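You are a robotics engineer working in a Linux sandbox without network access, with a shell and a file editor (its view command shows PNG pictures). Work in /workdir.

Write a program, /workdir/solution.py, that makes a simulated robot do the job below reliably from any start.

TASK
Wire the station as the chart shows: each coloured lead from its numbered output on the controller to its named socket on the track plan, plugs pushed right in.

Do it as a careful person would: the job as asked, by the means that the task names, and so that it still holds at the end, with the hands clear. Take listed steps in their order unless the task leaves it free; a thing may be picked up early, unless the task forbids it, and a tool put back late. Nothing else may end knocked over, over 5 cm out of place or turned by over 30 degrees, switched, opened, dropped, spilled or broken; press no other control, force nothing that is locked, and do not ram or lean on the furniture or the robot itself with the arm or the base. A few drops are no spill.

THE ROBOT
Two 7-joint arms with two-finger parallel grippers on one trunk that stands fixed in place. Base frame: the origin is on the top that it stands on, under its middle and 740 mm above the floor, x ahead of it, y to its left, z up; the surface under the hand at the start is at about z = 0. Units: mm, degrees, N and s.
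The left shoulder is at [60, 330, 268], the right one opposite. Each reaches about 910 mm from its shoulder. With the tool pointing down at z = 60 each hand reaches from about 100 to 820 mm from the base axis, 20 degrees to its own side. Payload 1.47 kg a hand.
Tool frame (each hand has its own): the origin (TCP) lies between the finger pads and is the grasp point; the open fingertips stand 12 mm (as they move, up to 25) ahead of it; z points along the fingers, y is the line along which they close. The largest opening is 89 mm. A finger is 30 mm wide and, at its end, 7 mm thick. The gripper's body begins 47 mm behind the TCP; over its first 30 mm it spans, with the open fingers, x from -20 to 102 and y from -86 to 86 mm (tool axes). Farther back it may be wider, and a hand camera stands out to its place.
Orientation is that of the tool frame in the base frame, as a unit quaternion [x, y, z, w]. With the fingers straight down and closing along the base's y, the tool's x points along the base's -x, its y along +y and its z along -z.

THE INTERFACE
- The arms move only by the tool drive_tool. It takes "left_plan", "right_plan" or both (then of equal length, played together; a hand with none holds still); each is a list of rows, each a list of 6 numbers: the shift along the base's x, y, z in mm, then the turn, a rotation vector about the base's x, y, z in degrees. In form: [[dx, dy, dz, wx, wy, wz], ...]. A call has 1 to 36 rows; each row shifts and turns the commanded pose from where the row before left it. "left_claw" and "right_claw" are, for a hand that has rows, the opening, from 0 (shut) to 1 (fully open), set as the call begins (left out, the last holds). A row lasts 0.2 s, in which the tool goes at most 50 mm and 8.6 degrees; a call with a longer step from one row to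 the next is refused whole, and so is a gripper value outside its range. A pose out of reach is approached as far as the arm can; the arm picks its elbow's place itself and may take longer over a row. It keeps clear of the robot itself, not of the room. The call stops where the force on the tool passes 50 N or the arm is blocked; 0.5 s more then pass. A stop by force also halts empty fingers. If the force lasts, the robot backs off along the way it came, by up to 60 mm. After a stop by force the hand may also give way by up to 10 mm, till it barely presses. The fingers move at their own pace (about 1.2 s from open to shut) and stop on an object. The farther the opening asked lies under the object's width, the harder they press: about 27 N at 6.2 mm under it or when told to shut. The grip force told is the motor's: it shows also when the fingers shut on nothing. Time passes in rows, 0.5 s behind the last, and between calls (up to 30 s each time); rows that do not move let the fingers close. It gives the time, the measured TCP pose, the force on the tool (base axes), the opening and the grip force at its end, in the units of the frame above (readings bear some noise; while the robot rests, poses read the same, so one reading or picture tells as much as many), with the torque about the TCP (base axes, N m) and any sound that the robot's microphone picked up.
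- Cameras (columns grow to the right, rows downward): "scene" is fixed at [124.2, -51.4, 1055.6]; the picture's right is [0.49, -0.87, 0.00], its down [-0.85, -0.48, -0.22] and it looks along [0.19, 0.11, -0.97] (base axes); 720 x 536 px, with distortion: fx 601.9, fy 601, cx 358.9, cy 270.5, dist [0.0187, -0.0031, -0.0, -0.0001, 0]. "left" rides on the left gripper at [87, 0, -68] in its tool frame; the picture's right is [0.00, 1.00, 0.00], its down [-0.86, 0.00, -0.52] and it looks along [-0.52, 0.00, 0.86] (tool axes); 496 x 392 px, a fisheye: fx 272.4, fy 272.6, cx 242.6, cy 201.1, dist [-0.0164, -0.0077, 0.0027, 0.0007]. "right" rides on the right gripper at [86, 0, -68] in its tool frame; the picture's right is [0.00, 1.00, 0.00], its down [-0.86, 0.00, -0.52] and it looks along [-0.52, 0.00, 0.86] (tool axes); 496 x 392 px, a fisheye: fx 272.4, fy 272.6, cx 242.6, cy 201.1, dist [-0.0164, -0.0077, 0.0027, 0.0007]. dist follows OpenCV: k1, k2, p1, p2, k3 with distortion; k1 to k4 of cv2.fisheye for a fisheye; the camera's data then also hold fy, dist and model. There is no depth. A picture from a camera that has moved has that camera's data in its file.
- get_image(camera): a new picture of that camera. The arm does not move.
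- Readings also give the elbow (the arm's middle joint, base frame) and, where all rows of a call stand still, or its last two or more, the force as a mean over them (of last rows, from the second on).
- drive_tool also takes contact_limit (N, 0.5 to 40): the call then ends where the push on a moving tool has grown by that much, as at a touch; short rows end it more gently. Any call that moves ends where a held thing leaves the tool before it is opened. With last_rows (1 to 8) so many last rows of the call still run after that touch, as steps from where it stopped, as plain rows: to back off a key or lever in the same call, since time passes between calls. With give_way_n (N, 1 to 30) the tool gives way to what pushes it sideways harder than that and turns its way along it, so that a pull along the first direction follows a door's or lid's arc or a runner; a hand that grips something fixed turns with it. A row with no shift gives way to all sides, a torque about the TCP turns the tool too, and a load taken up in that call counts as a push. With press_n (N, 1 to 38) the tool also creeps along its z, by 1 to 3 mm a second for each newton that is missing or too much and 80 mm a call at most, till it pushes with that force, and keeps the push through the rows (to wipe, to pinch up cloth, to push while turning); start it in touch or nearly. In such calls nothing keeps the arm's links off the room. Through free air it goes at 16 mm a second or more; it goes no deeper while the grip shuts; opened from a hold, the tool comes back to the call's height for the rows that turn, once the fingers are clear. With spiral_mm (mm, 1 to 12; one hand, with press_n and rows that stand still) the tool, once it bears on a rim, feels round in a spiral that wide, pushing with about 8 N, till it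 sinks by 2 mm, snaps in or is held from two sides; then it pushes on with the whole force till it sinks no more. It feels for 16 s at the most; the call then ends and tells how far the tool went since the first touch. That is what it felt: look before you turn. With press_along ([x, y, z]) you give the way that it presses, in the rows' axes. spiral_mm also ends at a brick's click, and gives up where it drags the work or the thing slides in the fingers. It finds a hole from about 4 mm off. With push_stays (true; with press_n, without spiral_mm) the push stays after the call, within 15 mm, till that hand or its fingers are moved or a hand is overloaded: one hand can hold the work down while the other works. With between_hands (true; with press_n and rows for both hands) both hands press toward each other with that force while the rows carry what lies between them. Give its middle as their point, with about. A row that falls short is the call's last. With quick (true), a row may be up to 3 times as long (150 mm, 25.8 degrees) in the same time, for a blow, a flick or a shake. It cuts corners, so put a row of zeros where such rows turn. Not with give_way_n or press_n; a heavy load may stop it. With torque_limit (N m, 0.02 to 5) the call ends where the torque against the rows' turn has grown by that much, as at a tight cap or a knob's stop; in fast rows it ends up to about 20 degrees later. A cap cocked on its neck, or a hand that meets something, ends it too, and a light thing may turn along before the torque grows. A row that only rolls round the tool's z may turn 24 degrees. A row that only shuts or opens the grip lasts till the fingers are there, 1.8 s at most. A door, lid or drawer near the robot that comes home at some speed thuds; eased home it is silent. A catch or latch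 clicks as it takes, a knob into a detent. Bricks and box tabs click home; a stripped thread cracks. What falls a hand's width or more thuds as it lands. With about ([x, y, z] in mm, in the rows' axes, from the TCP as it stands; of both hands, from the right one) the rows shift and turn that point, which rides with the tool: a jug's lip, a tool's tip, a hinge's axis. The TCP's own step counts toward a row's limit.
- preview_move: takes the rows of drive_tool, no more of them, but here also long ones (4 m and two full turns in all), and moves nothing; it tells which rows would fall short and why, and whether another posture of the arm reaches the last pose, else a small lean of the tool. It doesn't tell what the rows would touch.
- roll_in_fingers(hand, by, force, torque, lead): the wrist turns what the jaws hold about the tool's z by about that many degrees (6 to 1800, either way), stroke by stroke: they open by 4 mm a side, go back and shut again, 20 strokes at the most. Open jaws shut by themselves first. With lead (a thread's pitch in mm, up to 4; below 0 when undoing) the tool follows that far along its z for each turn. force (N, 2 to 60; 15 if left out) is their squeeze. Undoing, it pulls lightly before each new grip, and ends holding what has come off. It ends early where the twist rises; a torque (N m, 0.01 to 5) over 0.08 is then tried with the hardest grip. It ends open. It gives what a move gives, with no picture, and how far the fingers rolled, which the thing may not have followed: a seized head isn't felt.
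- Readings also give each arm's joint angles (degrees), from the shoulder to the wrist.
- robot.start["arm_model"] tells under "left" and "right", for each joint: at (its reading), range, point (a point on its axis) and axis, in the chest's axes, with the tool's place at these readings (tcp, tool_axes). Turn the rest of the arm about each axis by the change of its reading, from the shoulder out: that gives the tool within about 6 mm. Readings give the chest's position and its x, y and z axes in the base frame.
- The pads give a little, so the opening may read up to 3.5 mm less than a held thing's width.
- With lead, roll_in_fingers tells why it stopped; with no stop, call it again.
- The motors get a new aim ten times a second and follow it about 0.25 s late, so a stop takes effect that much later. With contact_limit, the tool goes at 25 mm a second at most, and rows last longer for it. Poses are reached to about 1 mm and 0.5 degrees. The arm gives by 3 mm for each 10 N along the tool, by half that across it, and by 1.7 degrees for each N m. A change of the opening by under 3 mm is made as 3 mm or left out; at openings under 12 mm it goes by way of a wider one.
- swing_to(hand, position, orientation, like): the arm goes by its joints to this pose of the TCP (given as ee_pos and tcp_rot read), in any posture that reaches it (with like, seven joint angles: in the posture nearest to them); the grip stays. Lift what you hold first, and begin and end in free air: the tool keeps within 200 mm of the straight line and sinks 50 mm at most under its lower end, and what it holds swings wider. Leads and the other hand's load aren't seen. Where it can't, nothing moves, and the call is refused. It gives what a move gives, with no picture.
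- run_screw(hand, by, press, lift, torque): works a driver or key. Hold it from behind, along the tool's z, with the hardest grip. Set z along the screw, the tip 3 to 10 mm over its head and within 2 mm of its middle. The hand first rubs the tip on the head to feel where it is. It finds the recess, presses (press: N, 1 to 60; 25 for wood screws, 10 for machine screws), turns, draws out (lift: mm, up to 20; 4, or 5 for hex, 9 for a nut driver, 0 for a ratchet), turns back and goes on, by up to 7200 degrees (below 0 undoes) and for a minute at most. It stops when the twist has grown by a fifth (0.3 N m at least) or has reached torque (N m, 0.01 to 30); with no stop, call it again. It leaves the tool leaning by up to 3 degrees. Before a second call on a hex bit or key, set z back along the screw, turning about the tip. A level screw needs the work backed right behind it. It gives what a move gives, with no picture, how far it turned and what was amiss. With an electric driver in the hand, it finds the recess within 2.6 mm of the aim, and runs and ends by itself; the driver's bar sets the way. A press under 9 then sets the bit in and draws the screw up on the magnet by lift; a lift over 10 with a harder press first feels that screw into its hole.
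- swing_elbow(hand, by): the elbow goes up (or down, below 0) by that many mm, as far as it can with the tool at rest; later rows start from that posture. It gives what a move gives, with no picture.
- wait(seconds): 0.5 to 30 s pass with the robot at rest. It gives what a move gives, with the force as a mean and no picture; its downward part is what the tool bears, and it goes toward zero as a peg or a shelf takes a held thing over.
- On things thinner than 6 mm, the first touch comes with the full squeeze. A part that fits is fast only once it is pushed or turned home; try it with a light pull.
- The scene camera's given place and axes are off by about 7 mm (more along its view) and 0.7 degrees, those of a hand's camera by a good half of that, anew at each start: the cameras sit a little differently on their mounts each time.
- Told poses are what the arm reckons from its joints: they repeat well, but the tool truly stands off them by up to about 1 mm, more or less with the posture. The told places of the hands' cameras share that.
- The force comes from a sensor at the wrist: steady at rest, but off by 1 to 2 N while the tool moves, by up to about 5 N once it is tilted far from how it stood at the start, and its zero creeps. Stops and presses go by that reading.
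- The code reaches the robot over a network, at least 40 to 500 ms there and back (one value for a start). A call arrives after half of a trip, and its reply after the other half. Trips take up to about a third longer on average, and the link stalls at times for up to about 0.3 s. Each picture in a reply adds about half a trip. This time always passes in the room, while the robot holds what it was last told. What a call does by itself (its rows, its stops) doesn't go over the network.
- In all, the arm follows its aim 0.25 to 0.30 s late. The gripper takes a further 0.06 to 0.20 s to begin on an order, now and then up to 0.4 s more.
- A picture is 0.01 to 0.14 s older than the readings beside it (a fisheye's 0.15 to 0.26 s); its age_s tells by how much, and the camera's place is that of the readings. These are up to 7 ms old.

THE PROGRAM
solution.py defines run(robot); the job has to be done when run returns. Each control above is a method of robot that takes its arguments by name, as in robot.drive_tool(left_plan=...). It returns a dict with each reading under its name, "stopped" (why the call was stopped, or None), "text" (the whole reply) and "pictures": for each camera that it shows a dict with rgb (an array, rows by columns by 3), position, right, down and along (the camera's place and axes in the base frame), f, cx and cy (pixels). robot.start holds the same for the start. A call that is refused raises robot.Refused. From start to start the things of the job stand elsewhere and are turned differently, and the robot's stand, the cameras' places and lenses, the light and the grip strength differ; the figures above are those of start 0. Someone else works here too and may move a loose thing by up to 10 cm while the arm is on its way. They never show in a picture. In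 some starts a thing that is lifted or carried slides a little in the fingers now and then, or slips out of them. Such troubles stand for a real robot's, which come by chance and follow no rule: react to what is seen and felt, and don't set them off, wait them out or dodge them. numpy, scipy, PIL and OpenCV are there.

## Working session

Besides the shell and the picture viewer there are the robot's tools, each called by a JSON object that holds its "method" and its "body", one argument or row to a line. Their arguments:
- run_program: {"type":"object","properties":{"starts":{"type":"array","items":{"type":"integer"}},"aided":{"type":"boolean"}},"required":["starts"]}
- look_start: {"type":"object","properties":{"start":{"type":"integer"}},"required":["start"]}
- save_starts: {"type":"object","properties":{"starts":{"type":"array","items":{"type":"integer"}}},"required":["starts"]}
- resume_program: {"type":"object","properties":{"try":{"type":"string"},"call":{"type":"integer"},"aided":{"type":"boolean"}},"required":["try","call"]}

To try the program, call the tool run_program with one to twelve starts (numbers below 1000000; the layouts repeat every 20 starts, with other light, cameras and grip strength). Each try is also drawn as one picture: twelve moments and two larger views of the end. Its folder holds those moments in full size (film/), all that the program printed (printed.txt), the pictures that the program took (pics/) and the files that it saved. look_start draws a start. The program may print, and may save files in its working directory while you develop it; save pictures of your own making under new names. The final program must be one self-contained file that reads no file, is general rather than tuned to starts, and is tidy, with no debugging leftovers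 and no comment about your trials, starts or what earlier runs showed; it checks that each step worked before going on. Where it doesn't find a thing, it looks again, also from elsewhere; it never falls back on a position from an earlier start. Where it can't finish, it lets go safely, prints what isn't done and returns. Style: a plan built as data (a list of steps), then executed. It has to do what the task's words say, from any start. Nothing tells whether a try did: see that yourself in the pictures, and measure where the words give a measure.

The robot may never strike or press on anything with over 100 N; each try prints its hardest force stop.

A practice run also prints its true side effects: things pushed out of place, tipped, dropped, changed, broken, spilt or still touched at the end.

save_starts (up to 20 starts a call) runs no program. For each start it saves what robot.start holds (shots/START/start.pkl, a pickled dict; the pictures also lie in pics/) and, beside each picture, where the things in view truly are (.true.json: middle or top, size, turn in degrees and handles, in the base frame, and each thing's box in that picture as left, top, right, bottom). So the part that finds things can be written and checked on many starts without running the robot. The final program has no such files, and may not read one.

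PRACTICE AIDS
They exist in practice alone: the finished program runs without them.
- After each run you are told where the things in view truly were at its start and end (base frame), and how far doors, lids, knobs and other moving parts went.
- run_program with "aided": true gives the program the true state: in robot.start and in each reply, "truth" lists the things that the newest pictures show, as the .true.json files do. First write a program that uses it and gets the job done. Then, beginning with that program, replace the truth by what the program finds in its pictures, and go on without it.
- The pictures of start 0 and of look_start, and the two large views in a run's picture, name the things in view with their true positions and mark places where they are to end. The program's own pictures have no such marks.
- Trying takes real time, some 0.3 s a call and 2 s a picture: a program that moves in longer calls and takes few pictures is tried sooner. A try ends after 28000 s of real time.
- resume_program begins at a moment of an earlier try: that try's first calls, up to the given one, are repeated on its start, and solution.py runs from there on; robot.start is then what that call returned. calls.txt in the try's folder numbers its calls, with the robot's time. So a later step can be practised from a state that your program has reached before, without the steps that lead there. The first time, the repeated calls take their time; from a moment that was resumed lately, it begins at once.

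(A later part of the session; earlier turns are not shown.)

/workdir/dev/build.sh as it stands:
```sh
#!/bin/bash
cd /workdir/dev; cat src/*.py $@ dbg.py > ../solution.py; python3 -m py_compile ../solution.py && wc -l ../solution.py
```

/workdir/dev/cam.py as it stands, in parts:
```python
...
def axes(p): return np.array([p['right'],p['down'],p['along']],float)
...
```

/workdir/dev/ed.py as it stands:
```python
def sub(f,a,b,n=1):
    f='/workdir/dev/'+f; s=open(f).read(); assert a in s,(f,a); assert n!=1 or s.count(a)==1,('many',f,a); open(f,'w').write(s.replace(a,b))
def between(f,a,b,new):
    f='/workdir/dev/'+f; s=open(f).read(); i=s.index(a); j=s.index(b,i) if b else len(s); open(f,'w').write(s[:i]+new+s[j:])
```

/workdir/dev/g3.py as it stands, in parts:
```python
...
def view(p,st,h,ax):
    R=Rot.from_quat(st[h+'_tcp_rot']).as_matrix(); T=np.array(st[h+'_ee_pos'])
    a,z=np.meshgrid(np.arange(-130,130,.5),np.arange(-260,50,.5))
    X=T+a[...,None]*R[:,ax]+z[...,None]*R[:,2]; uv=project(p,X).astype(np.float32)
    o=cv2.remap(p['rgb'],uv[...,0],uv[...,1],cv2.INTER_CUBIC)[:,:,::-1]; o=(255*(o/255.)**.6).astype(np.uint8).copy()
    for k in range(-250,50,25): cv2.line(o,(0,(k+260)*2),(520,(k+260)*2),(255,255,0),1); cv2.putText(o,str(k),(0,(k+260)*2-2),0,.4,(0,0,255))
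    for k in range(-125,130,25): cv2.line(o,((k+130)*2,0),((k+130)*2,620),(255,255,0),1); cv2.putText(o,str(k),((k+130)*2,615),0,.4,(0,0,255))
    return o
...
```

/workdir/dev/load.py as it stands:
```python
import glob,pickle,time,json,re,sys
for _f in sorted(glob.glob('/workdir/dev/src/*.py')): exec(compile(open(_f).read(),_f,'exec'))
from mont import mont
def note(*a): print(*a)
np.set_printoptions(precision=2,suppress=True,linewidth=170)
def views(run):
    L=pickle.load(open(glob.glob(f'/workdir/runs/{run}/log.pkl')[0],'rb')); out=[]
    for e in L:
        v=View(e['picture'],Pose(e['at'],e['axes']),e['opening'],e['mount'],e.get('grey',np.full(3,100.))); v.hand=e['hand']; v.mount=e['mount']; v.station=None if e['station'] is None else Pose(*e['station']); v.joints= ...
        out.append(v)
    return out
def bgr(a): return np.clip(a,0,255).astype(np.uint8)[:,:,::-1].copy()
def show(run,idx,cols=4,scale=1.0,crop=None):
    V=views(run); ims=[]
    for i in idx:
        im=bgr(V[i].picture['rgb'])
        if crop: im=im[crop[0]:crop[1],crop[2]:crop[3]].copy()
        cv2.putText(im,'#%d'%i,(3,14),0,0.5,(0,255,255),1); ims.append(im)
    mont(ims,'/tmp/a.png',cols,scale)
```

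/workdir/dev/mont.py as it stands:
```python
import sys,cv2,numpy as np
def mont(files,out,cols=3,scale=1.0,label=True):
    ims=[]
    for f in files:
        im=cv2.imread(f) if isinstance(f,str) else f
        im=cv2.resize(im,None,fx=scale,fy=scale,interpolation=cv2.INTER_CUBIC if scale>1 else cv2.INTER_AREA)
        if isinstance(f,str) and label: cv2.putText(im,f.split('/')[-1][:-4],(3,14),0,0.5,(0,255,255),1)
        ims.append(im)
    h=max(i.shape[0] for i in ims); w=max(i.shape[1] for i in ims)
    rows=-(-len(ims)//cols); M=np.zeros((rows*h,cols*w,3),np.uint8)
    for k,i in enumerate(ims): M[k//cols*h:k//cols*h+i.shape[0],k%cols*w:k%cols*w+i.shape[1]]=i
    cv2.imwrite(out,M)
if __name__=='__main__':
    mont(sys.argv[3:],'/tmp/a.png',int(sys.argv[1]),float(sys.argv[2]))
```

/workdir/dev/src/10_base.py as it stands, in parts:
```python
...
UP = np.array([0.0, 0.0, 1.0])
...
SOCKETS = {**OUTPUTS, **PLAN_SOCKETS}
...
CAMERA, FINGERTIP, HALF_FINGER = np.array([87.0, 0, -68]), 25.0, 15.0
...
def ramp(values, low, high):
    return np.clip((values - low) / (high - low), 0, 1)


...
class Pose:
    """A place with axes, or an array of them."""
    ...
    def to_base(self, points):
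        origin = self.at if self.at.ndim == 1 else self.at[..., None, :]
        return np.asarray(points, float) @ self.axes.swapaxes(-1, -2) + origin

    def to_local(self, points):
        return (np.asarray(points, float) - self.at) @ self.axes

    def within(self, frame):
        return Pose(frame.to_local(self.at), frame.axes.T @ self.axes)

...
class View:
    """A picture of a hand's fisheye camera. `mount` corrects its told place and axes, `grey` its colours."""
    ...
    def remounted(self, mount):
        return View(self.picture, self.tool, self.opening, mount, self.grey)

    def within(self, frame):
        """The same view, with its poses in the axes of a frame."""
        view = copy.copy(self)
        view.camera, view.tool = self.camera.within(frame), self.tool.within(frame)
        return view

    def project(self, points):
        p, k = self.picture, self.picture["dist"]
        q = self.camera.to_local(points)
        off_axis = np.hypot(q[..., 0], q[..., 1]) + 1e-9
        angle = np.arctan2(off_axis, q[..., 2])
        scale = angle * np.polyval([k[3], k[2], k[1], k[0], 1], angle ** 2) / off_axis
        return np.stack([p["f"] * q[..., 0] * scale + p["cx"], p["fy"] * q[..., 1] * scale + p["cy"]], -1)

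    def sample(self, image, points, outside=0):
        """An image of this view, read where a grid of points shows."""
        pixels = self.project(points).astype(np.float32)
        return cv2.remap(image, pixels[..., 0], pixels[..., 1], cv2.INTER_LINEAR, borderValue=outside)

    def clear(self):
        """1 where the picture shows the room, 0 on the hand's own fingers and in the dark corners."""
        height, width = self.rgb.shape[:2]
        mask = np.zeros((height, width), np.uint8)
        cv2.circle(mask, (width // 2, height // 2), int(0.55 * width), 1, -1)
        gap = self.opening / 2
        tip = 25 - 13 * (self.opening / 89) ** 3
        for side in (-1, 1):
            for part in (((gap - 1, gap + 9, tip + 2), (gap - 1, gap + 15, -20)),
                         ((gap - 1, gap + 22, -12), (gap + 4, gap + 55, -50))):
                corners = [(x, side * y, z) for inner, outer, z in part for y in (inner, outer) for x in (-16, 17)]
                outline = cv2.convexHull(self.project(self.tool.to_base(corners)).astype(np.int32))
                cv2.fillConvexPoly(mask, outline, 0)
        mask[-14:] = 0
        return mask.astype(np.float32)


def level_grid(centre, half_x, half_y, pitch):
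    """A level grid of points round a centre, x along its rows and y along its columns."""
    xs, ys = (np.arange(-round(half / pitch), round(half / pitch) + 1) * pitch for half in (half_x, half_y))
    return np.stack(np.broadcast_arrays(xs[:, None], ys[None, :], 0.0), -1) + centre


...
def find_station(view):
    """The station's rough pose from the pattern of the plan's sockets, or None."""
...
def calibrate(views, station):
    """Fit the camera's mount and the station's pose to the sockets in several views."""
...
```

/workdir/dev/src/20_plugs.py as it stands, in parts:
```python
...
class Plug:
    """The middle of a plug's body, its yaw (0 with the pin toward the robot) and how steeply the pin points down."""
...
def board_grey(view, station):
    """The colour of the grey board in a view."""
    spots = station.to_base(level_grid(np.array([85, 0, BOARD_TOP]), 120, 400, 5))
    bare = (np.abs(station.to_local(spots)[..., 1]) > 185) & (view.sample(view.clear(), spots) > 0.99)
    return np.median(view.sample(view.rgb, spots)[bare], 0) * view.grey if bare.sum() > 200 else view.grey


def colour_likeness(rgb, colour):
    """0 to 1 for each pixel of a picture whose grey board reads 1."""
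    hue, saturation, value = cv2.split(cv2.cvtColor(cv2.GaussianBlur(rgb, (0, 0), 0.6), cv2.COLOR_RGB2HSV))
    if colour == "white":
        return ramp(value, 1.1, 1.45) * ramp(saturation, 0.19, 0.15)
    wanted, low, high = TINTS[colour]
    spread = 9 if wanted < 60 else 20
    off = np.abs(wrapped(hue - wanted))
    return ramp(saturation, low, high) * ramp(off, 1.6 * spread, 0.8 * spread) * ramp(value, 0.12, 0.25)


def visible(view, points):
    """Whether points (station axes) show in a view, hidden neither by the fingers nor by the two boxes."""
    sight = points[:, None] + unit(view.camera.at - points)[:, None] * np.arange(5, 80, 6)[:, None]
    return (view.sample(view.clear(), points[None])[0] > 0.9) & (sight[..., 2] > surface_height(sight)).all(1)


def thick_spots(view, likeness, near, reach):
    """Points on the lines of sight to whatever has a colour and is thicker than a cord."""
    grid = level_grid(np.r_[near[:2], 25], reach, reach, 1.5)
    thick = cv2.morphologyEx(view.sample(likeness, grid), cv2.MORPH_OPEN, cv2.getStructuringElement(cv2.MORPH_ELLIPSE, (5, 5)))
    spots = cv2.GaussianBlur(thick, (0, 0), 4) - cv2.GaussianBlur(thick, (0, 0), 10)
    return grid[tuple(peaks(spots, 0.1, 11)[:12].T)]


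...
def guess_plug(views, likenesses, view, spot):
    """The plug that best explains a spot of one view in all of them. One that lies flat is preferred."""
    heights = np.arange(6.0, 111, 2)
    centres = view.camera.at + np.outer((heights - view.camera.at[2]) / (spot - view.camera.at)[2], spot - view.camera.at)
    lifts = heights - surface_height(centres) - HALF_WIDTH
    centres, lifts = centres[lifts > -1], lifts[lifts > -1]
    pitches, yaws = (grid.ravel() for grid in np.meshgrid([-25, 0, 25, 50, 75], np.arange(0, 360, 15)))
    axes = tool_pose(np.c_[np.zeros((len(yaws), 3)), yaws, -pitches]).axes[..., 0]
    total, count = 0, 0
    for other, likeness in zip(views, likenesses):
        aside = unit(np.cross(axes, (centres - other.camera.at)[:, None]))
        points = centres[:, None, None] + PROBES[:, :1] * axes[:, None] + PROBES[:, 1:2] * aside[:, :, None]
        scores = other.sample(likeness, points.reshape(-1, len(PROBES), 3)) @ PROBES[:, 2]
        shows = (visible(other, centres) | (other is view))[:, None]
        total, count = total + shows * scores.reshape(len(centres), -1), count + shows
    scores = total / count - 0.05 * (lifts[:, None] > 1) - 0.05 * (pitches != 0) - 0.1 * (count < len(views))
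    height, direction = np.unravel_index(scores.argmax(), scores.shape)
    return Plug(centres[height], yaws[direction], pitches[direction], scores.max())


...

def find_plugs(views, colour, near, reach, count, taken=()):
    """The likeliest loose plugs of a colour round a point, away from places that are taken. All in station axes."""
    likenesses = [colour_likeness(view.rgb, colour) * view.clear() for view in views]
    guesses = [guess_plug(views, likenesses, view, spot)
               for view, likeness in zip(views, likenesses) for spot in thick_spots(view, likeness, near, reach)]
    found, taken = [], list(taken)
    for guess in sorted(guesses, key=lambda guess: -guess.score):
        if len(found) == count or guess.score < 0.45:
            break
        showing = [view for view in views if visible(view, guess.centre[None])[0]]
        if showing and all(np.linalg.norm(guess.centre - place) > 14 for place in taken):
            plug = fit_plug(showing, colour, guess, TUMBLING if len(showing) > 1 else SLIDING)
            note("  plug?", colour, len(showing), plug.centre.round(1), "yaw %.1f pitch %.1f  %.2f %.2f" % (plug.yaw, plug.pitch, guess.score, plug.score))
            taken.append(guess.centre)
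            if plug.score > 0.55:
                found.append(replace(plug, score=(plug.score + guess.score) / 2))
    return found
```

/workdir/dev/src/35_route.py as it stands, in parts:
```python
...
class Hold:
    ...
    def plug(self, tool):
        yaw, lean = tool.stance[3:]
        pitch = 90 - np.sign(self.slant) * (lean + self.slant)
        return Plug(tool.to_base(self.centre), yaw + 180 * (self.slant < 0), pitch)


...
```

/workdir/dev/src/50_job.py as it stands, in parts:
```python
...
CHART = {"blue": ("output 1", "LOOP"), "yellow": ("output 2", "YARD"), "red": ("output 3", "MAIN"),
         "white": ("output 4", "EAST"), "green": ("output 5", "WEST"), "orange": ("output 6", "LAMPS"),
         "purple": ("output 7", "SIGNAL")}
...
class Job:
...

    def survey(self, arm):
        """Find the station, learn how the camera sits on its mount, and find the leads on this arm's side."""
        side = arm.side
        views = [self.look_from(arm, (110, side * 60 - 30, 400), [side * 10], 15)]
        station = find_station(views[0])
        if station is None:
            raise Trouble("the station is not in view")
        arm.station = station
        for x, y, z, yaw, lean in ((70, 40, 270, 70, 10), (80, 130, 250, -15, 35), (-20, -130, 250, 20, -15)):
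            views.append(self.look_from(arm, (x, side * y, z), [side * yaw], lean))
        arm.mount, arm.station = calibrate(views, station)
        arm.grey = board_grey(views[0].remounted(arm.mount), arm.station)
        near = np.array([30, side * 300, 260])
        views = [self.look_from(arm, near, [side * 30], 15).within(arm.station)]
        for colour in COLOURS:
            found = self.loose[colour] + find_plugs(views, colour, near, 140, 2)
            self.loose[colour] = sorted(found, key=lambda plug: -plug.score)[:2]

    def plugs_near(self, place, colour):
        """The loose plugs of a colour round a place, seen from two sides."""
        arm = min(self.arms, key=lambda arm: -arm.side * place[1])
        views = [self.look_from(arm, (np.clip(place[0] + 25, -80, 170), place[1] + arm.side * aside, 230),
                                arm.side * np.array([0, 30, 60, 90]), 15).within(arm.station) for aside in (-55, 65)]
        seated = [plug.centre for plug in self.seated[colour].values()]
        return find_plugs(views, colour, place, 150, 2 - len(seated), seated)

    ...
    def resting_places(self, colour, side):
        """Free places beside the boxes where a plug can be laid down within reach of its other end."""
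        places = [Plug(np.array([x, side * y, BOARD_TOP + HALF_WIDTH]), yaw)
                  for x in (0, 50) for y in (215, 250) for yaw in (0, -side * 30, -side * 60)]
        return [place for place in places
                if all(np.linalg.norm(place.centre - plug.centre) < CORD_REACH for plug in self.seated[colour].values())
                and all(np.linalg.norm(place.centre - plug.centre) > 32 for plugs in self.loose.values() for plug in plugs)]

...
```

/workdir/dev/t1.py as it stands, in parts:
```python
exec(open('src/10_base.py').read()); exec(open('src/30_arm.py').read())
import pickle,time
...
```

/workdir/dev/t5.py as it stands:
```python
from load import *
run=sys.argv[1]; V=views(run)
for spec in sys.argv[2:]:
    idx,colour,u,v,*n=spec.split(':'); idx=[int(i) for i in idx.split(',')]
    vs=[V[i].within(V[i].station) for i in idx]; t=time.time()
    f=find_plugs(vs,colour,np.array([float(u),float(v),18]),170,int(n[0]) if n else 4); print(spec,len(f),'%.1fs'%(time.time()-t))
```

View /tmp/a.png

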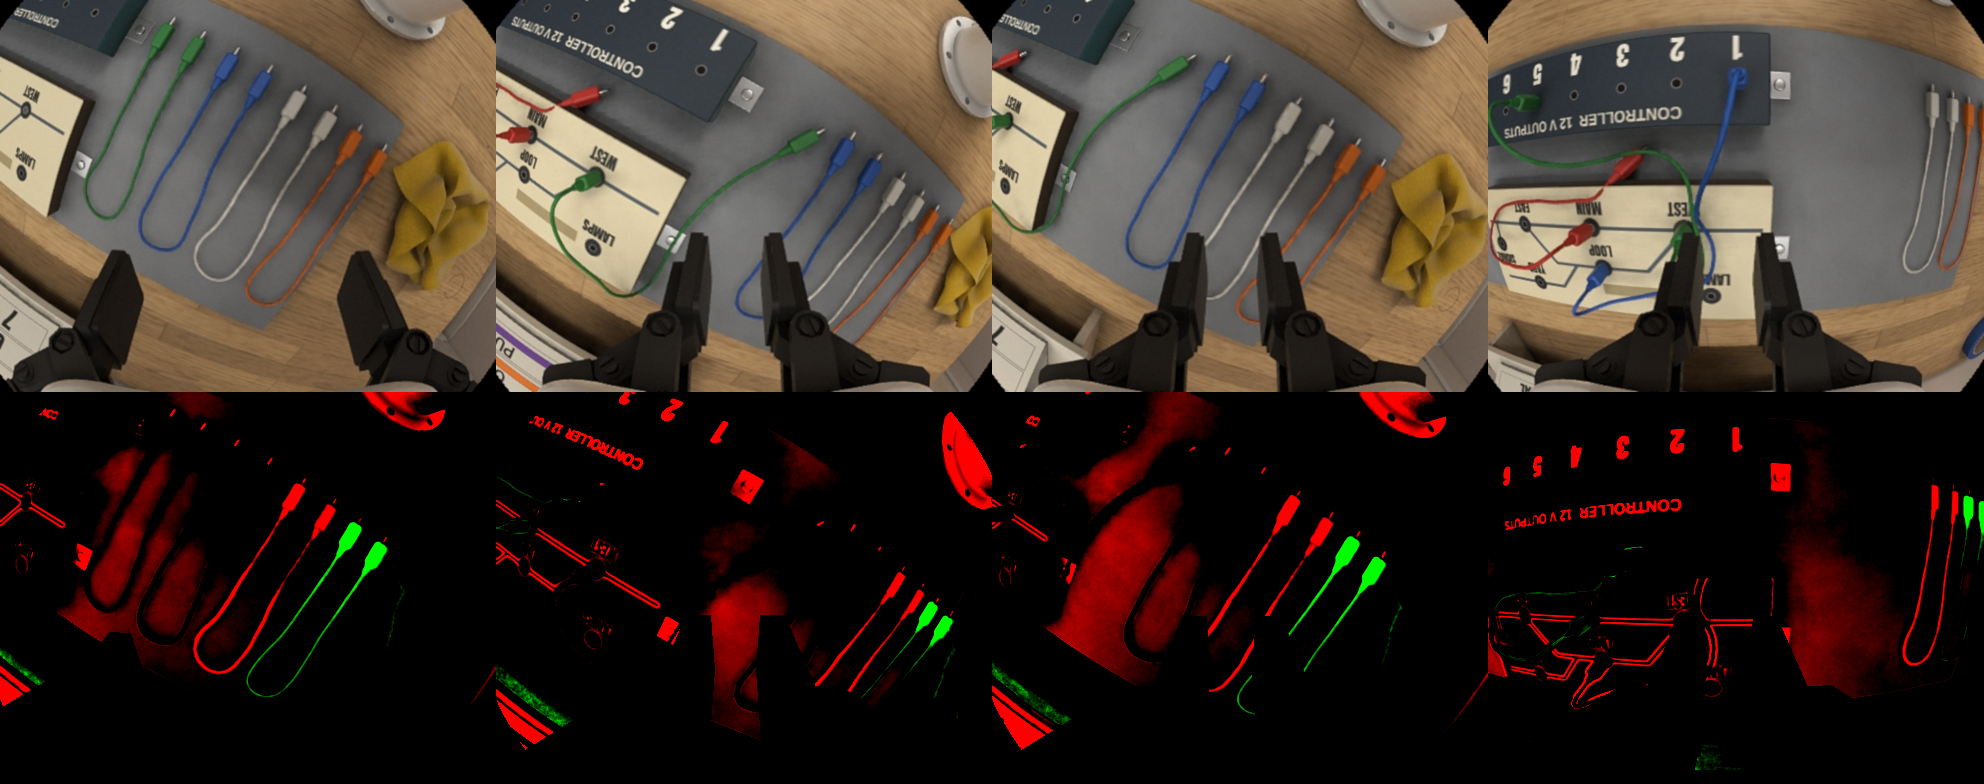

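```bash
cd /workdir/dev; cat > mk5.py <<'E'
from load import *
out={}
for n in (1,3,4,6,7,14,17,18):
    V=views(f'005_start{n}')
    for k,(a,b) in enumerate(((0,5),(6,10))):
        if len(V)<=b: continue
        st=find_station(V[a]); m,st=calibrate(V[a:a+4],st); g=board_grey(V[a].remounted(m),st)
        out[n,k]=(V[b].picture,V[b].tool.at,V[b].tool.axes,V[b].opening,m,g,st.at,st.axes)
pickle.dump(out,open('survey5.pkl','wb'))
E
python3 mk5.py; cat > t6.py <<'E'
from load import *
S={k:View(p,Pose(a,x),o,m,g).within(Pose(sa,sx)) for k,(p,a,x,o,m,g,sa,sx) in pickle.load(open('survey5.pkl','rb')).items()}
def white(rgb):
    rgb=cv2.GaussianBlur(rgb,(0,0),0.8); h,s,v=cv2.split(cv2.cvtColor(rgb,cv2.COLOR_RGB2HSV))
    return ramp(rgb[...,0]+rgb[...,1]-2*rgb[...,2],0.07,0.2)*ramp(s,0.19,0.15)*ramp(v,0.75,1.1)
if __name__=='__main__':
  ims=[];L=[]
  for (n,k),v in S.items():
    if k: continue
    w=cv2.GaussianBlur(v.rgb,(0,0),0.8); w=w[...,0]+w[...,1]-2*w[...,2]
    P=np.array([[[u,vv,24] for u in (-12,-5,2) for vv in (322,356)]],float); B=level_grid(np.array([100,271.,12]),50,4,2); B2=level_grid(np.array([-38,270.,12]),4,100,2)
    print(n,v.grey,'plug',v.sample(w,P)[0],v.sample(v.rgb,P)[0].max(1).mean().round(2),'board',np.percentile(v.sample(w,B),[2,50,98]),np.percentile(v.sample(w,B2),[2,50,98]))
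    ims.append(bgr(np.dstack([white(v.rgb),colour_likeness(v.rgb,'white'),v.rgb.mean(2)/4])*v.clear()[...,None]*255)[:340,60:440])
  mont(ims,'/tmp/a.png',4,1.2)
E
python3 t6.py
python3 - <<'E'
from load import *
V=views('008_start0'); v=V[4].within(V[4].station); L=colour_likeness(v.rgb,'orange')*v.clear()
for s in thick_spots(v,L,np.array([0,290.]),170): print(s,guess_plug([v],[L],v,s))
E
```

```text
1 [99.88 94.12 95.89] plug [0.24 0.24 0.25 0.25 0.23 0.24] 1.69 board [-0.07 -0.04 -0.02] [-0.08 -0.03  0.01]
3 [77.64 77.36 76.59] plug [0.22 0.26 0.23 0.25 0.25 0.25] 1.81 board [-0.06 -0.04 -0.02] [-0.08 -0.05 -0.  ]
4 [120.28 115.97 115.3 ] plug [0.18 0.18 0.17 0.18 0.17 0.18] 1.33 board [-0.09 -0.06 -0.04] [-0.09 -0.06 -0.01]
6 [91.62 91.06 96.53] plug [0.22 0.22 0.22 0.22 0.22 0.23] 1.52 board [-0.07 -0.05 -0.03] [-0.08 -0.05 -0.02]
7 [96.98 94.49 94.92] plug [0.18 0.17 0.18 0.18 0.17 0.15] 1.71 board [-0.06 -0.04 -0.01] [-0.11 -0.06 -0.02]
14 [82.93 82.51 83.81] plug [0.25 0.29 0.25 0.27 0.26 0.28] 1.64 board [-0.1  -0.06 -0.04] [-0.12 -0.07 -0.01]
17 [98.02 90.69 86.75] plug [0.23 0.24 0.25 0.25 0.24 0.25] 1.82 board [-0.05 -0.02 -0.  ] [-0.04 -0.01  0.02]
18 [87.67 86.85 91.02] plug [0.26 0.24 0.25 0.23 0.26 0.22] 1.77 board [-0.09 -0.06 -0.03] [-0.12 -0.07 -0.  ]
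[ -3. 416.  25.] Plug(centre=array([ -5.86, 426.25,   6.  ]), yaw=np.int64(0), pitch=np.int64(0), score=np.float64(0.9566278060277303))
[ -3. 383.  25.] Plug(centre=array([ -4.05, 385.77,  18.  ]), yaw=np.int64(0), pitch=np.int64(0), score=np.float64(0.9875544389088949))
```

View /tmp/a.png

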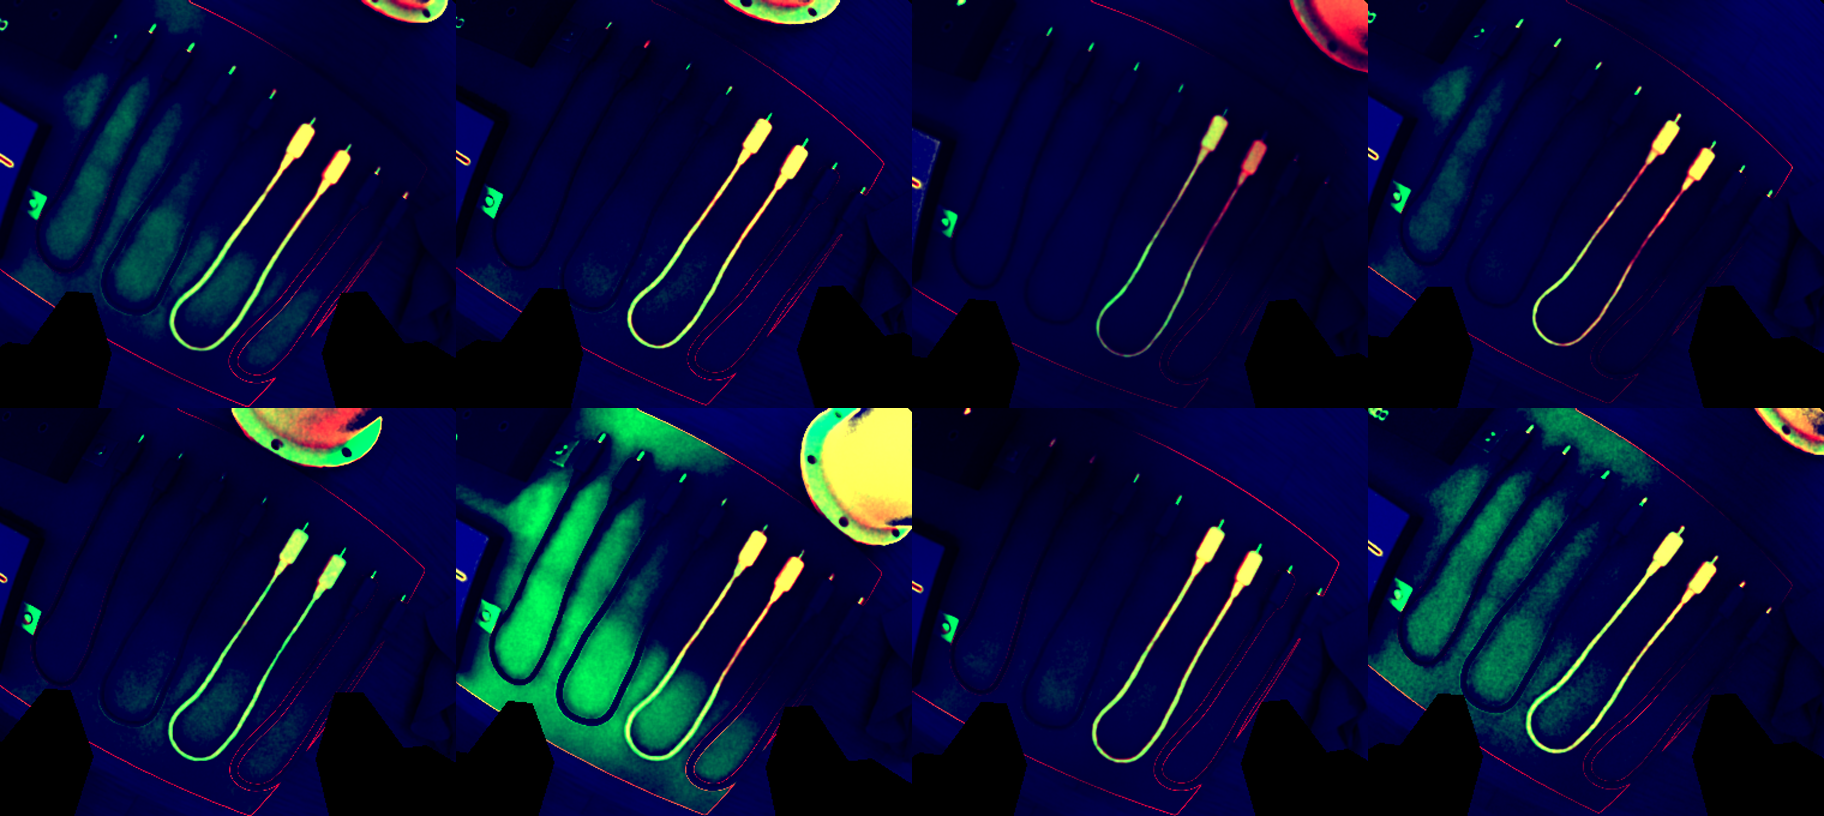

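```bash
cd /workdir/dev; python3 - <<'E'
from ed import *
sub('src/20_plugs.py','''    hue, saturation, value = cv2.split(cv2.cvtColor(cv2.GaussianBlur(rgb, (0, 0), 0.6), cv2.COLOR_RGB2HSV))
    if colour == "white":
        return ramp(value, 1.1, 1.45) * ramp(saturation, 0.19, 0.15)''','''    rgb = cv2.GaussianBlur(rgb, (0, 0), 0.7)
    hue, saturation, value = cv2.split(cv2.cvtColor(rgb, cv2.COLOR_RGB2HSV))
    if colour == "white":  # a little warmer than glare and metal, and paler than the track plan
        return ramp(rgb @ np.float32([1, 1, -2]), 0.02, 0.15) * ramp(saturation, 0.19, 0.15) * ramp(value, 0.7, 1.05)''')
sub('src/20_plugs.py','''        shows = (visible(other, centres) | (other is view))[:, None]
''','''        shows = visible(other, centres)[:, None]
''')
sub('src/20_plugs.py','''    centres, lifts = centres[lifts > -1], lifts[lifts > -1]
''','''    possible = (lifts > -1) & visible(view, centres)
    if not possible.any():
        return Plug(spot, 0.0)
    centres, lifts = centres[possible], lifts[possible]
''')
sub('src/20_plugs.py','''def find_plugs(views, colour, near, reach, count, taken=()):
    """The likeliest loose plugs of a colour round a point, away from places that are taken. All in station axes."""
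    likenesses = [colour_likeness(view.rgb, colour) * view.clear() for view in views]
''','''def find_plugs(views, colour, near, reach, count, known):
    """The likeliest loose plugs of a colour round a point. `known` lists the corners of things to be overlooked."""
    likenesses = [colour_likeness(view.rgb, colour) * view.clear(known) for view in views]
''')
sub('src/20_plugs.py','found, taken = [], list(taken)','found, taken = [], []')
sub('src/20_plugs.py','''        if showing and all(np''','''        if all(np''')
between('src/10_base.py','    def clear(self):','def level_grid','''    def clear(self, things=()):
        """1 where the picture shows the room; 0 on the fingers, in the dark corners and on things (their corners)."""
        height, width = self.rgb.shape[:2]
        mask = np.zeros((height, width), np.uint8)
        cv2.circle(mask, (width // 2, height // 2), int(0.55 * width), 1, -1)
        mask[-14:] = 0
        gap, tip = self.opening / 2, FINGERTIP - 13 * (self.opening / 89) ** 3
        parts = (((gap - 1, gap + 9, tip + 2), (gap - 1, gap + 15, -20)), ((gap - 1, gap + 22, -12), (gap + 4, gap + 55, -50)))
        fingers = [self.tool.to_base([(x, side * y, z) for inner, outer, z in part for y in (inner, outer) for x in (-16, 17)])
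                   for side in (-1, 1) for part in parts]
        for corners in (*fingers, *things):
            cv2.fillConvexPoly(mask, cv2.convexHull(self.project(corners).astype(np.int32)), 0)
        return mask.astype(np.float32)


def box_corners(centre, half_width, half_height):
    return centre + np.array(list(itertools.product((-1, 1), repeat=3))) * [half_width, half_width, half_height]


''')
sub('src/50_job.py','''    def survey(self, arm):''','''    def lookalikes(self, arm, colour):
        """What has a lead's colour but is no loose plug: its seated end, and the white feet of the arms."""
        feet = [box_corners(arm.station.to_local(other.chain.points[0] * [1, 1, 0.1]), 60, 30) for other in self.arms]
        return feet + [box_corners(plug.centre + 4 * UP, 9, 19) for plug in self.seated[colour].values()]

    def survey(self, arm):''')
sub('src/50_job.py','find_plugs(views, colour, near, 140, 2)','find_plugs(views, colour, near, 150, 2, self.lookalikes(arm, colour))')
sub('src/50_job.py','''        seated = [plug.centre for plug in self.seated[colour].values()]
        return find_plugs(views, colour, place, 150, 2 - len(seated), seated)''','''        return find_plugs(views, colour, place, 150, 2 - len(self.seated[colour]), self.lookalikes(arm, colour))''')
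sub('t5.py','else 4)','else 4,[box_corners(V[idx[0]].station.to_local([60,s*330,27]),60,30) for s in (1,-1)]+[box_corners(np.array(SOCKETS[s])+17*UP,9,19) for s in CHART[colour]])')
E
python3 t5.py 008_start0 4:white:0:290 4:orange:0:290 9:white:0:-290  28,29:green:0:200 28,29:white:0:200 46,47:white:0:100  46,47:red:0:100 46,47:blue:0:100 46,47:green:0:100; ./build.sh
```

```text
  plug? white 1 [ -5.8 322.4  18. ] yaw 0.3 pitch 0.0  0.99 0.85
  plug? white 1 [ -5.4 355.7  18. ] yaw -0.6 pitch 0.0  0.97 0.82
  plug? white 1 [110.7 134.1  44. ] yaw 286.1 pitch -25.0  0.47 0.39
4:white:0:290 2 0.2s
  plug? orange 1 [ -5.  385.7  18. ] yaw -0.9 pitch 0.0  0.99 0.78
  plug? orange 1 [ -4.8 419.2  18. ] yaw -1.9 pitch 0.0  0.95 0.81
4:orange:0:290 2 0.2s
9:white:0:-290 0 0.0s
  plug? green 2 [  5.5 220.8  18. ] yaw 330.9 pitch -1.8  1.00 0.87
28,29:green:0:200 1 0.3s
  plug? white 2 [ -5.5 322.2  20. ] yaw -0.9 pitch 1.4  0.92 0.70
  plug? white 2 [ -5.6 355.4  19.6] yaw -2.6 pitch 3.9  0.91 0.71
  plug? white 1 [22.3 66.9 54. ] yaw 269.6 pitch 0.0  0.47 0.47
28,29:white:0:200 2 1.0s
  plug? white 2 [21.4 70.2 32.5] yaw 272.9 pitch 17.4  0.55 0.50
  plug? white 2 [21.7 15.7 50.7] yaw 88.3 pitch 64.2  0.54 0.47
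  plug? white 2 [-13.8 -36.8  85.6] yaw 72.2 pitch 56.6  0.54 0.25
  plug? white 2 [21.5 46.7 37.7] yaw 90.3 pitch 9.2  0.50 0.51
  plug? white 2 [-27.4  -1.8  42.6] yaw 41.2 pitch 64.5  0.49 0.47
  plug? white 1 [151.5 -27.7  44. ] yaw 144.0 pitch 50.0  0.48 0.48
  plug? white 2 [-14.3  -4.1  84.6] yaw 50.9 pitch 65.1  0.48 0.26
  plug? white 2 [-26.9  85.4  43.1] yaw 140.2 pitch 108.9  0.45 0.38
46,47:white:0:100 0 2.1s
  plug? red 2 [63.5 35.3 22.1] yaw 307.9 pitch 38.4  0.82 0.76
46,47:red:0:100 1 0.3s
46,47:blue:0:100 0 0.1s
46,47:green:0:100 0 0.1s
1044 ../solution.py
```

```bash
cd /workdir/dev; wc -l src/*.py; cat build.sh; cat src/10_base.py
```

```text
  248 src/10_base.py
  162 src/20_plugs.py
  136 src/25_room.py
  124 src/30_arm.py
   94 src/35_route.py
  245 src/50_job.py
 1009 total
#!/bin/bash
cd /workdir/dev; cat src/*.py $@ dbg.py > ../solution.py; python3 -m py_compile ../solution.py && wc -l ../solution.py
import copy
import itertools
from dataclasses import dataclass, replace

import cv2
import numpy as np
from scipy.optimize import least_squares, linear_sum_assignment
from scipy.spatial.transform import Rotation

SIDE = {"left": 1, "right": -1}
UP = np.array([0.0, 0.0, 1.0])

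# The equipment, in mm. Station axes: origin at output 4, x toward the track plan, y to the left.
BOARD_TOP, PLAN_TOP, CONTROLLER_TOP = 12.0, 38.0, 48.0
OUTPUTS = {f"output {n}": (0, 42 * (4 - n), CONTROLLER_TOP) for n in range(1, 8)}
PLAN_SOCKETS = {name: (x, y, PLAN_TOP) for name, (x, y) in {
    "LAMPS": (177, 105), "WEST": (113, 85), "LOOP": (153, 5), "MAIN": (113, 0),
    "YARD": (181, -85), "EAST": (113, -85), "SIGNAL": (139, -135)}.items()}
SOCKETS = {**OUTPUTS, **PLAN_SOCKETS}
BOARD = (-50, -425, 0), (215, 425, BOARD_TOP)
CONTROLLER = (-35, -152, 0), (30, 152, CONTROLLER_TOP)
TRACK_PLAN = (75, -153, 0), (206, 153, PLAN_TOP)
HALF_BODY, HALF_WIDTH, PIN, SLEEVE = 13.0, 6.0, 10.0, 10.0

# The hand, in tool axes.
CAMERA, FINGERTIP, HALF_FINGER = np.array([87.0, 0, -68]), 25.0, 15.0


class Trouble(Exception):
    """A step did not work."""


# ---------------------------------------------------------------- geometry

def turn(axis, degrees):
    """The rotation matrix, or an array of them, about the x, y or z axis."""
    cross = np.cross(np.eye(3), np.eye(3)["xyz".index(axis)])
    angle = np.radians(degrees)[..., None, None]
    return np.eye(3) + np.sin(angle) * cross + (1 - np.cos(angle)) * (cross @ cross)


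def unit(vectors):
    return vectors / np.linalg.norm(vectors, axis=-1, keepdims=True)


def wrapped(degrees):
    return (degrees + 180) % 360 - 180


def ramp(values, low, high):
    return np.clip((values - low) / (high - low), 0, 1)


@dataclass
class Pose:
    """A place with axes, or an array of them."""
    at: np.ndarray
    axes: np.ndarray

    def __getitem__(self, index):
        return Pose(self.at[index], self.axes[index])

    @property
    def yaw(self):
        return np.degrees(np.arctan2(-self.axes[0, 1], self.axes[1, 1]))

    @property
    def stance(self):
        return np.r_[self.at, self.yaw, np.degrees(np.arctan2(self.axes[2, 0], -self.axes[2, 2]))]

    def to_base(self, points):
        origin = self.at if self.at.ndim == 1 else self.at[..., None, :]
        return np.asarray(points, float) @ self.axes.swapaxes(-1, -2) + origin

    def to_local(self, points):
        return (np.asarray(points, float) - self.at) @ self.axes

    def within(self, frame):
        return Pose(frame.to_local(self.at), frame.axes.T @ self.axes)

    def step_to(self, other):
        """Shift and rotation vector (degrees) that lead to the other pose."""
        return np.r_[other.at - self.at, Rotation.from_matrix(other.axes @ self.axes.T).as_rotvec(degrees=True)]

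    def stepped(self, step):
        return Pose(self.at + step[:3], Rotation.from_rotvec(step[3:], degrees=True).as_matrix() @ self.axes)


BASE = Pose(np.zeros(3), np.eye(3))


def tool_pose(stance):
    """A stance is x, y, z, yaw, lean: fingers down, camera toward the robot, then leant (camera up) and yawed."""
    stance = np.asarray(stance, float)
    return Pose(stance[..., :3], turn("z", stance[..., 3]) @ turn("y", 180 + stance[..., 4]))


def stance_with(own_point, at, yaw, lean):
    """The stance that puts a point of the tool at a place."""
    return np.r_[at - tool_pose([0, 0, 0, yaw, lean]).to_base(own_point), yaw, lean]


def raised(stance, by):
    return stance + np.multiply.outer(by, [0, 0, 1, 0, 0])


class View:
    """A picture of a hand's fisheye camera. `mount` corrects its told place and axes, `grey` its colours."""

    def __init__(self, picture, tool, opening, mount, grey=np.ones(3)):
        self.picture, self.tool, self.opening, self.grey = picture, tool, opening, grey
        self.rgb = (picture["rgb"] / grey).astype(np.float32)
        told = np.array([picture["right"], picture["down"], picture["along"]], float).T
        self.camera = Pose(picture["position"] + told @ mount[:3],
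                           told @ Rotation.from_rotvec(mount[3:], degrees=True).as_matrix())

    def remounted(self, mount):
        return View(self.picture, self.tool, self.opening, mount, self.grey)

    def within(self, frame):
        """The same view, with its poses in the axes of a frame."""
        view = copy.copy(self)
        view.camera, view.tool = self.camera.within(frame), self.tool.within(frame)
        return view

    def project(self, points):
        p, k = self.picture, self.picture["dist"]
        q = self.camera.to_local(points)
        off_axis = np.hypot(q[..., 0], q[..., 1]) + 1e-9
        angle = np.arctan2(off_axis, q[..., 2])
        scale = angle * np.polyval([k[3], k[2], k[1], k[0], 1], angle ** 2) / off_axis
        return np.stack([p["f"] * q[..., 0] * scale + p["cx"], p["fy"] * q[..., 1] * scale + p["cy"]], -1)

    def sample(self, image, points, outside=0):
        """An image of this view, read where a grid of points shows."""
        pixels = self.project(points).astype(np.float32)
        return cv2.remap(image, pixels[..., 0], pixels[..., 1], cv2.INTER_LINEAR, borderValue=outside)

    def clear(self, things=()):
        """1 where the picture shows the room; 0 on the fingers, in the dark corners and on things (their corners)."""
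        height, width = self.rgb.shape[:2]
        mask = np.zeros((height, width), np.uint8)
        cv2.circle(mask, (width // 2, height // 2), int(0.55 * width), 1, -1)
        mask[-14:] = 0
        gap, tip = self.opening / 2, FINGERTIP - 13 * (self.opening / 89) ** 3
        parts = (((gap - 1, gap + 9, tip + 2), (gap - 1, gap + 15, -20)), ((gap - 1, gap + 22, -12), (gap + 4, gap + 55, -50)))
        fingers = [self.tool.to_base([(x, side * y, z) for inner, outer, z in part for y in (inner, outer) for x in (-16, 17)])
                   for side in (-1, 1) for part in parts]
        for corners in (*fingers, *things):
            cv2.fillConvexPoly(mask, cv2.convexHull(self.project(corners).astype(np.int32)), 0)
        return mask.astype(np.float32)


def box_corners(centre, half_width, half_height):
    return centre + np.array(list(itertools.product((-1, 1), repeat=3))) * [half_width, half_width, half_height]


def level_grid(centre, half_x, half_y, pitch):
    """A level grid of points round a centre, x along its rows and y along its columns."""
    xs, ys = (np.arange(-round(half / pitch), round(half / pitch) + 1) * pitch for half in (half_x, half_y))
    return np.stack(np.broadcast_arrays(xs[:, None], ys[None, :], 0.0), -1) + centre


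def surface_height(points):
    """The height of what is under points (station axes)."""
    return np.max([high[2] * ((points[..., :2] > low[:2]) & (points[..., :2] < high[:2])).all(-1)
                   for low, high in (BOARD, CONTROLLER, TRACK_PLAN)], 0)


# ---------------------------------------------------------------- finding the station

def socket_likeness(view, grid, pitch, on_plan):
    """How much each grid point looks like a socket: a dark disc on the plan, a rimmed hole on the controller."""
    reach = 11.5 if on_plan else 6.5
    radius = np.linalg.norm(level_grid(np.zeros(3), reach, reach, pitch), axis=-1)
    rim, outside = (0.2, 1.0) if on_plan else (1.0, 0.4)
    top = view.sample(view.rgb.mean(2), grid)
    scores = []
    for hole in (0.0, 0.9):  # the metal in a socket may catch the light
        pattern = np.select([radius < 2.7, radius < 4.0, radius < 8.3], [hole, rim, 0.1 if on_plan else outside], outside)
        pattern = cv2.GaussianBlur(pattern.astype(np.float32), (0, 0), 0.6 / pitch)
        scores.append(cv2.matchTemplate(top, pattern, cv2.TM_CCOEFF_NORMED))
    score = np.pad(np.maximum(*scores), radius.shape[0] // 2)
    return score * cv2.erode(view.sample(view.clear(), grid), np.ones(radius.shape, np.uint8))


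def peaks(score, least, apart):
    """Row and column of each local maximum, the best first."""
    found = np.argwhere((score >= cv2.dilate(score, np.ones((apart, apart), np.uint8))) & (score > least))
    return found[np.argsort(-score[tuple(found.T)])]


def find_station(view):
    """The station's rough pose from the pattern of the plan's sockets, or None."""
    grid = level_grid(np.r_[view.camera.at[:2], PLAN_TOP], 320, 380, 1.0)
    discs = grid[tuple(peaks(socket_likeness(view, grid, 1.0, True), 0.6, 15)[:30].T)]
    pattern = np.array(list(PLAN_SOCKETS.values()), float)
    best, best_count = None, 4.5
    for (a, b), (p, q) in itertools.product(itertools.combinations(pattern, 2), itertools.permutations(discs, 2)):
        span = np.linalg.norm(b - a)
        if span > 150 and abs(np.linalg.norm(q - p) - span) < 0.04 * span:
            axes = turn("z", np.degrees(np.arctan2((q - p)[1], (q - p)[0]) - np.arctan2((b - a)[1], (b - a)[0])))
            station = Pose((p + q - axes @ (a + b)) / 2, axes)
            misses = np.linalg.norm(station.to_base(pattern)[:, None] - discs, axis=2).min(1)
            count = np.clip(1 - (misses / 8) ** 2, 0, 1).sum()
            if count > best_count:
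                best, best_count = station, count
    return best


def spot_socket(view, place, on_plan, within):
    """The pixel of the socket that shows near a place, or None."""
    grid = level_grid(place, within + 12, within + 12, 0.25)
    score = socket_likeness(view, grid, 0.25, on_plan)
    score[np.linalg.norm(grid - place, axis=-1) > within] = 0
    best = np.unravel_index(score.argmax(), score.shape)
    return view.project(grid[best]) if score[best] > 0.65 else None


def calibrate(views, station):
    """Fit the camera's mount and the station's pose to the sockets in several views."""
    mount = np.zeros(6)
    for within in (12, 3):
        sights = []
        for view in views:
            spotted = {name: spot_socket(view.remounted(mount), station.to_base(place), name in PLAN_SOCKETS, within)
                       for name, place in SOCKETS.items()}
            spotted = {name: pixel for name, pixel in spotted.items() if pixel is not None}
            if spotted:
                sights.append((view, [SOCKETS[name] for name in spotted], np.array(list(spotted.values()))))

        def moved(values):
            return station.stepped(np.r_[values[6:9], 0, 0, values[9]])

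        def misses(values):
            pixels = [view.remounted(values[:6]).project(moved(values).to_base(places)) - seen
                      for view, places, seen in sights]
            return np.r_[np.vstack(pixels).ravel(), values[:3] / 8, values[3:6], (station.at[2] + values[8]) * 2]

        if sum(len(places) for _, places, _ in sights) < 20:
            raise Trouble("too few sockets show")
        fit = least_squares(misses, np.r_[mount, np.zeros(4)], loss="cauchy", f_scale=within / 6)
        mount, station = fit.x[:6], moved(fit.x)
    if np.median(np.abs(fit.fun)) > 0.6:
        raise Trouble("the sockets do not match the station's drawing")
    return mount, station
```

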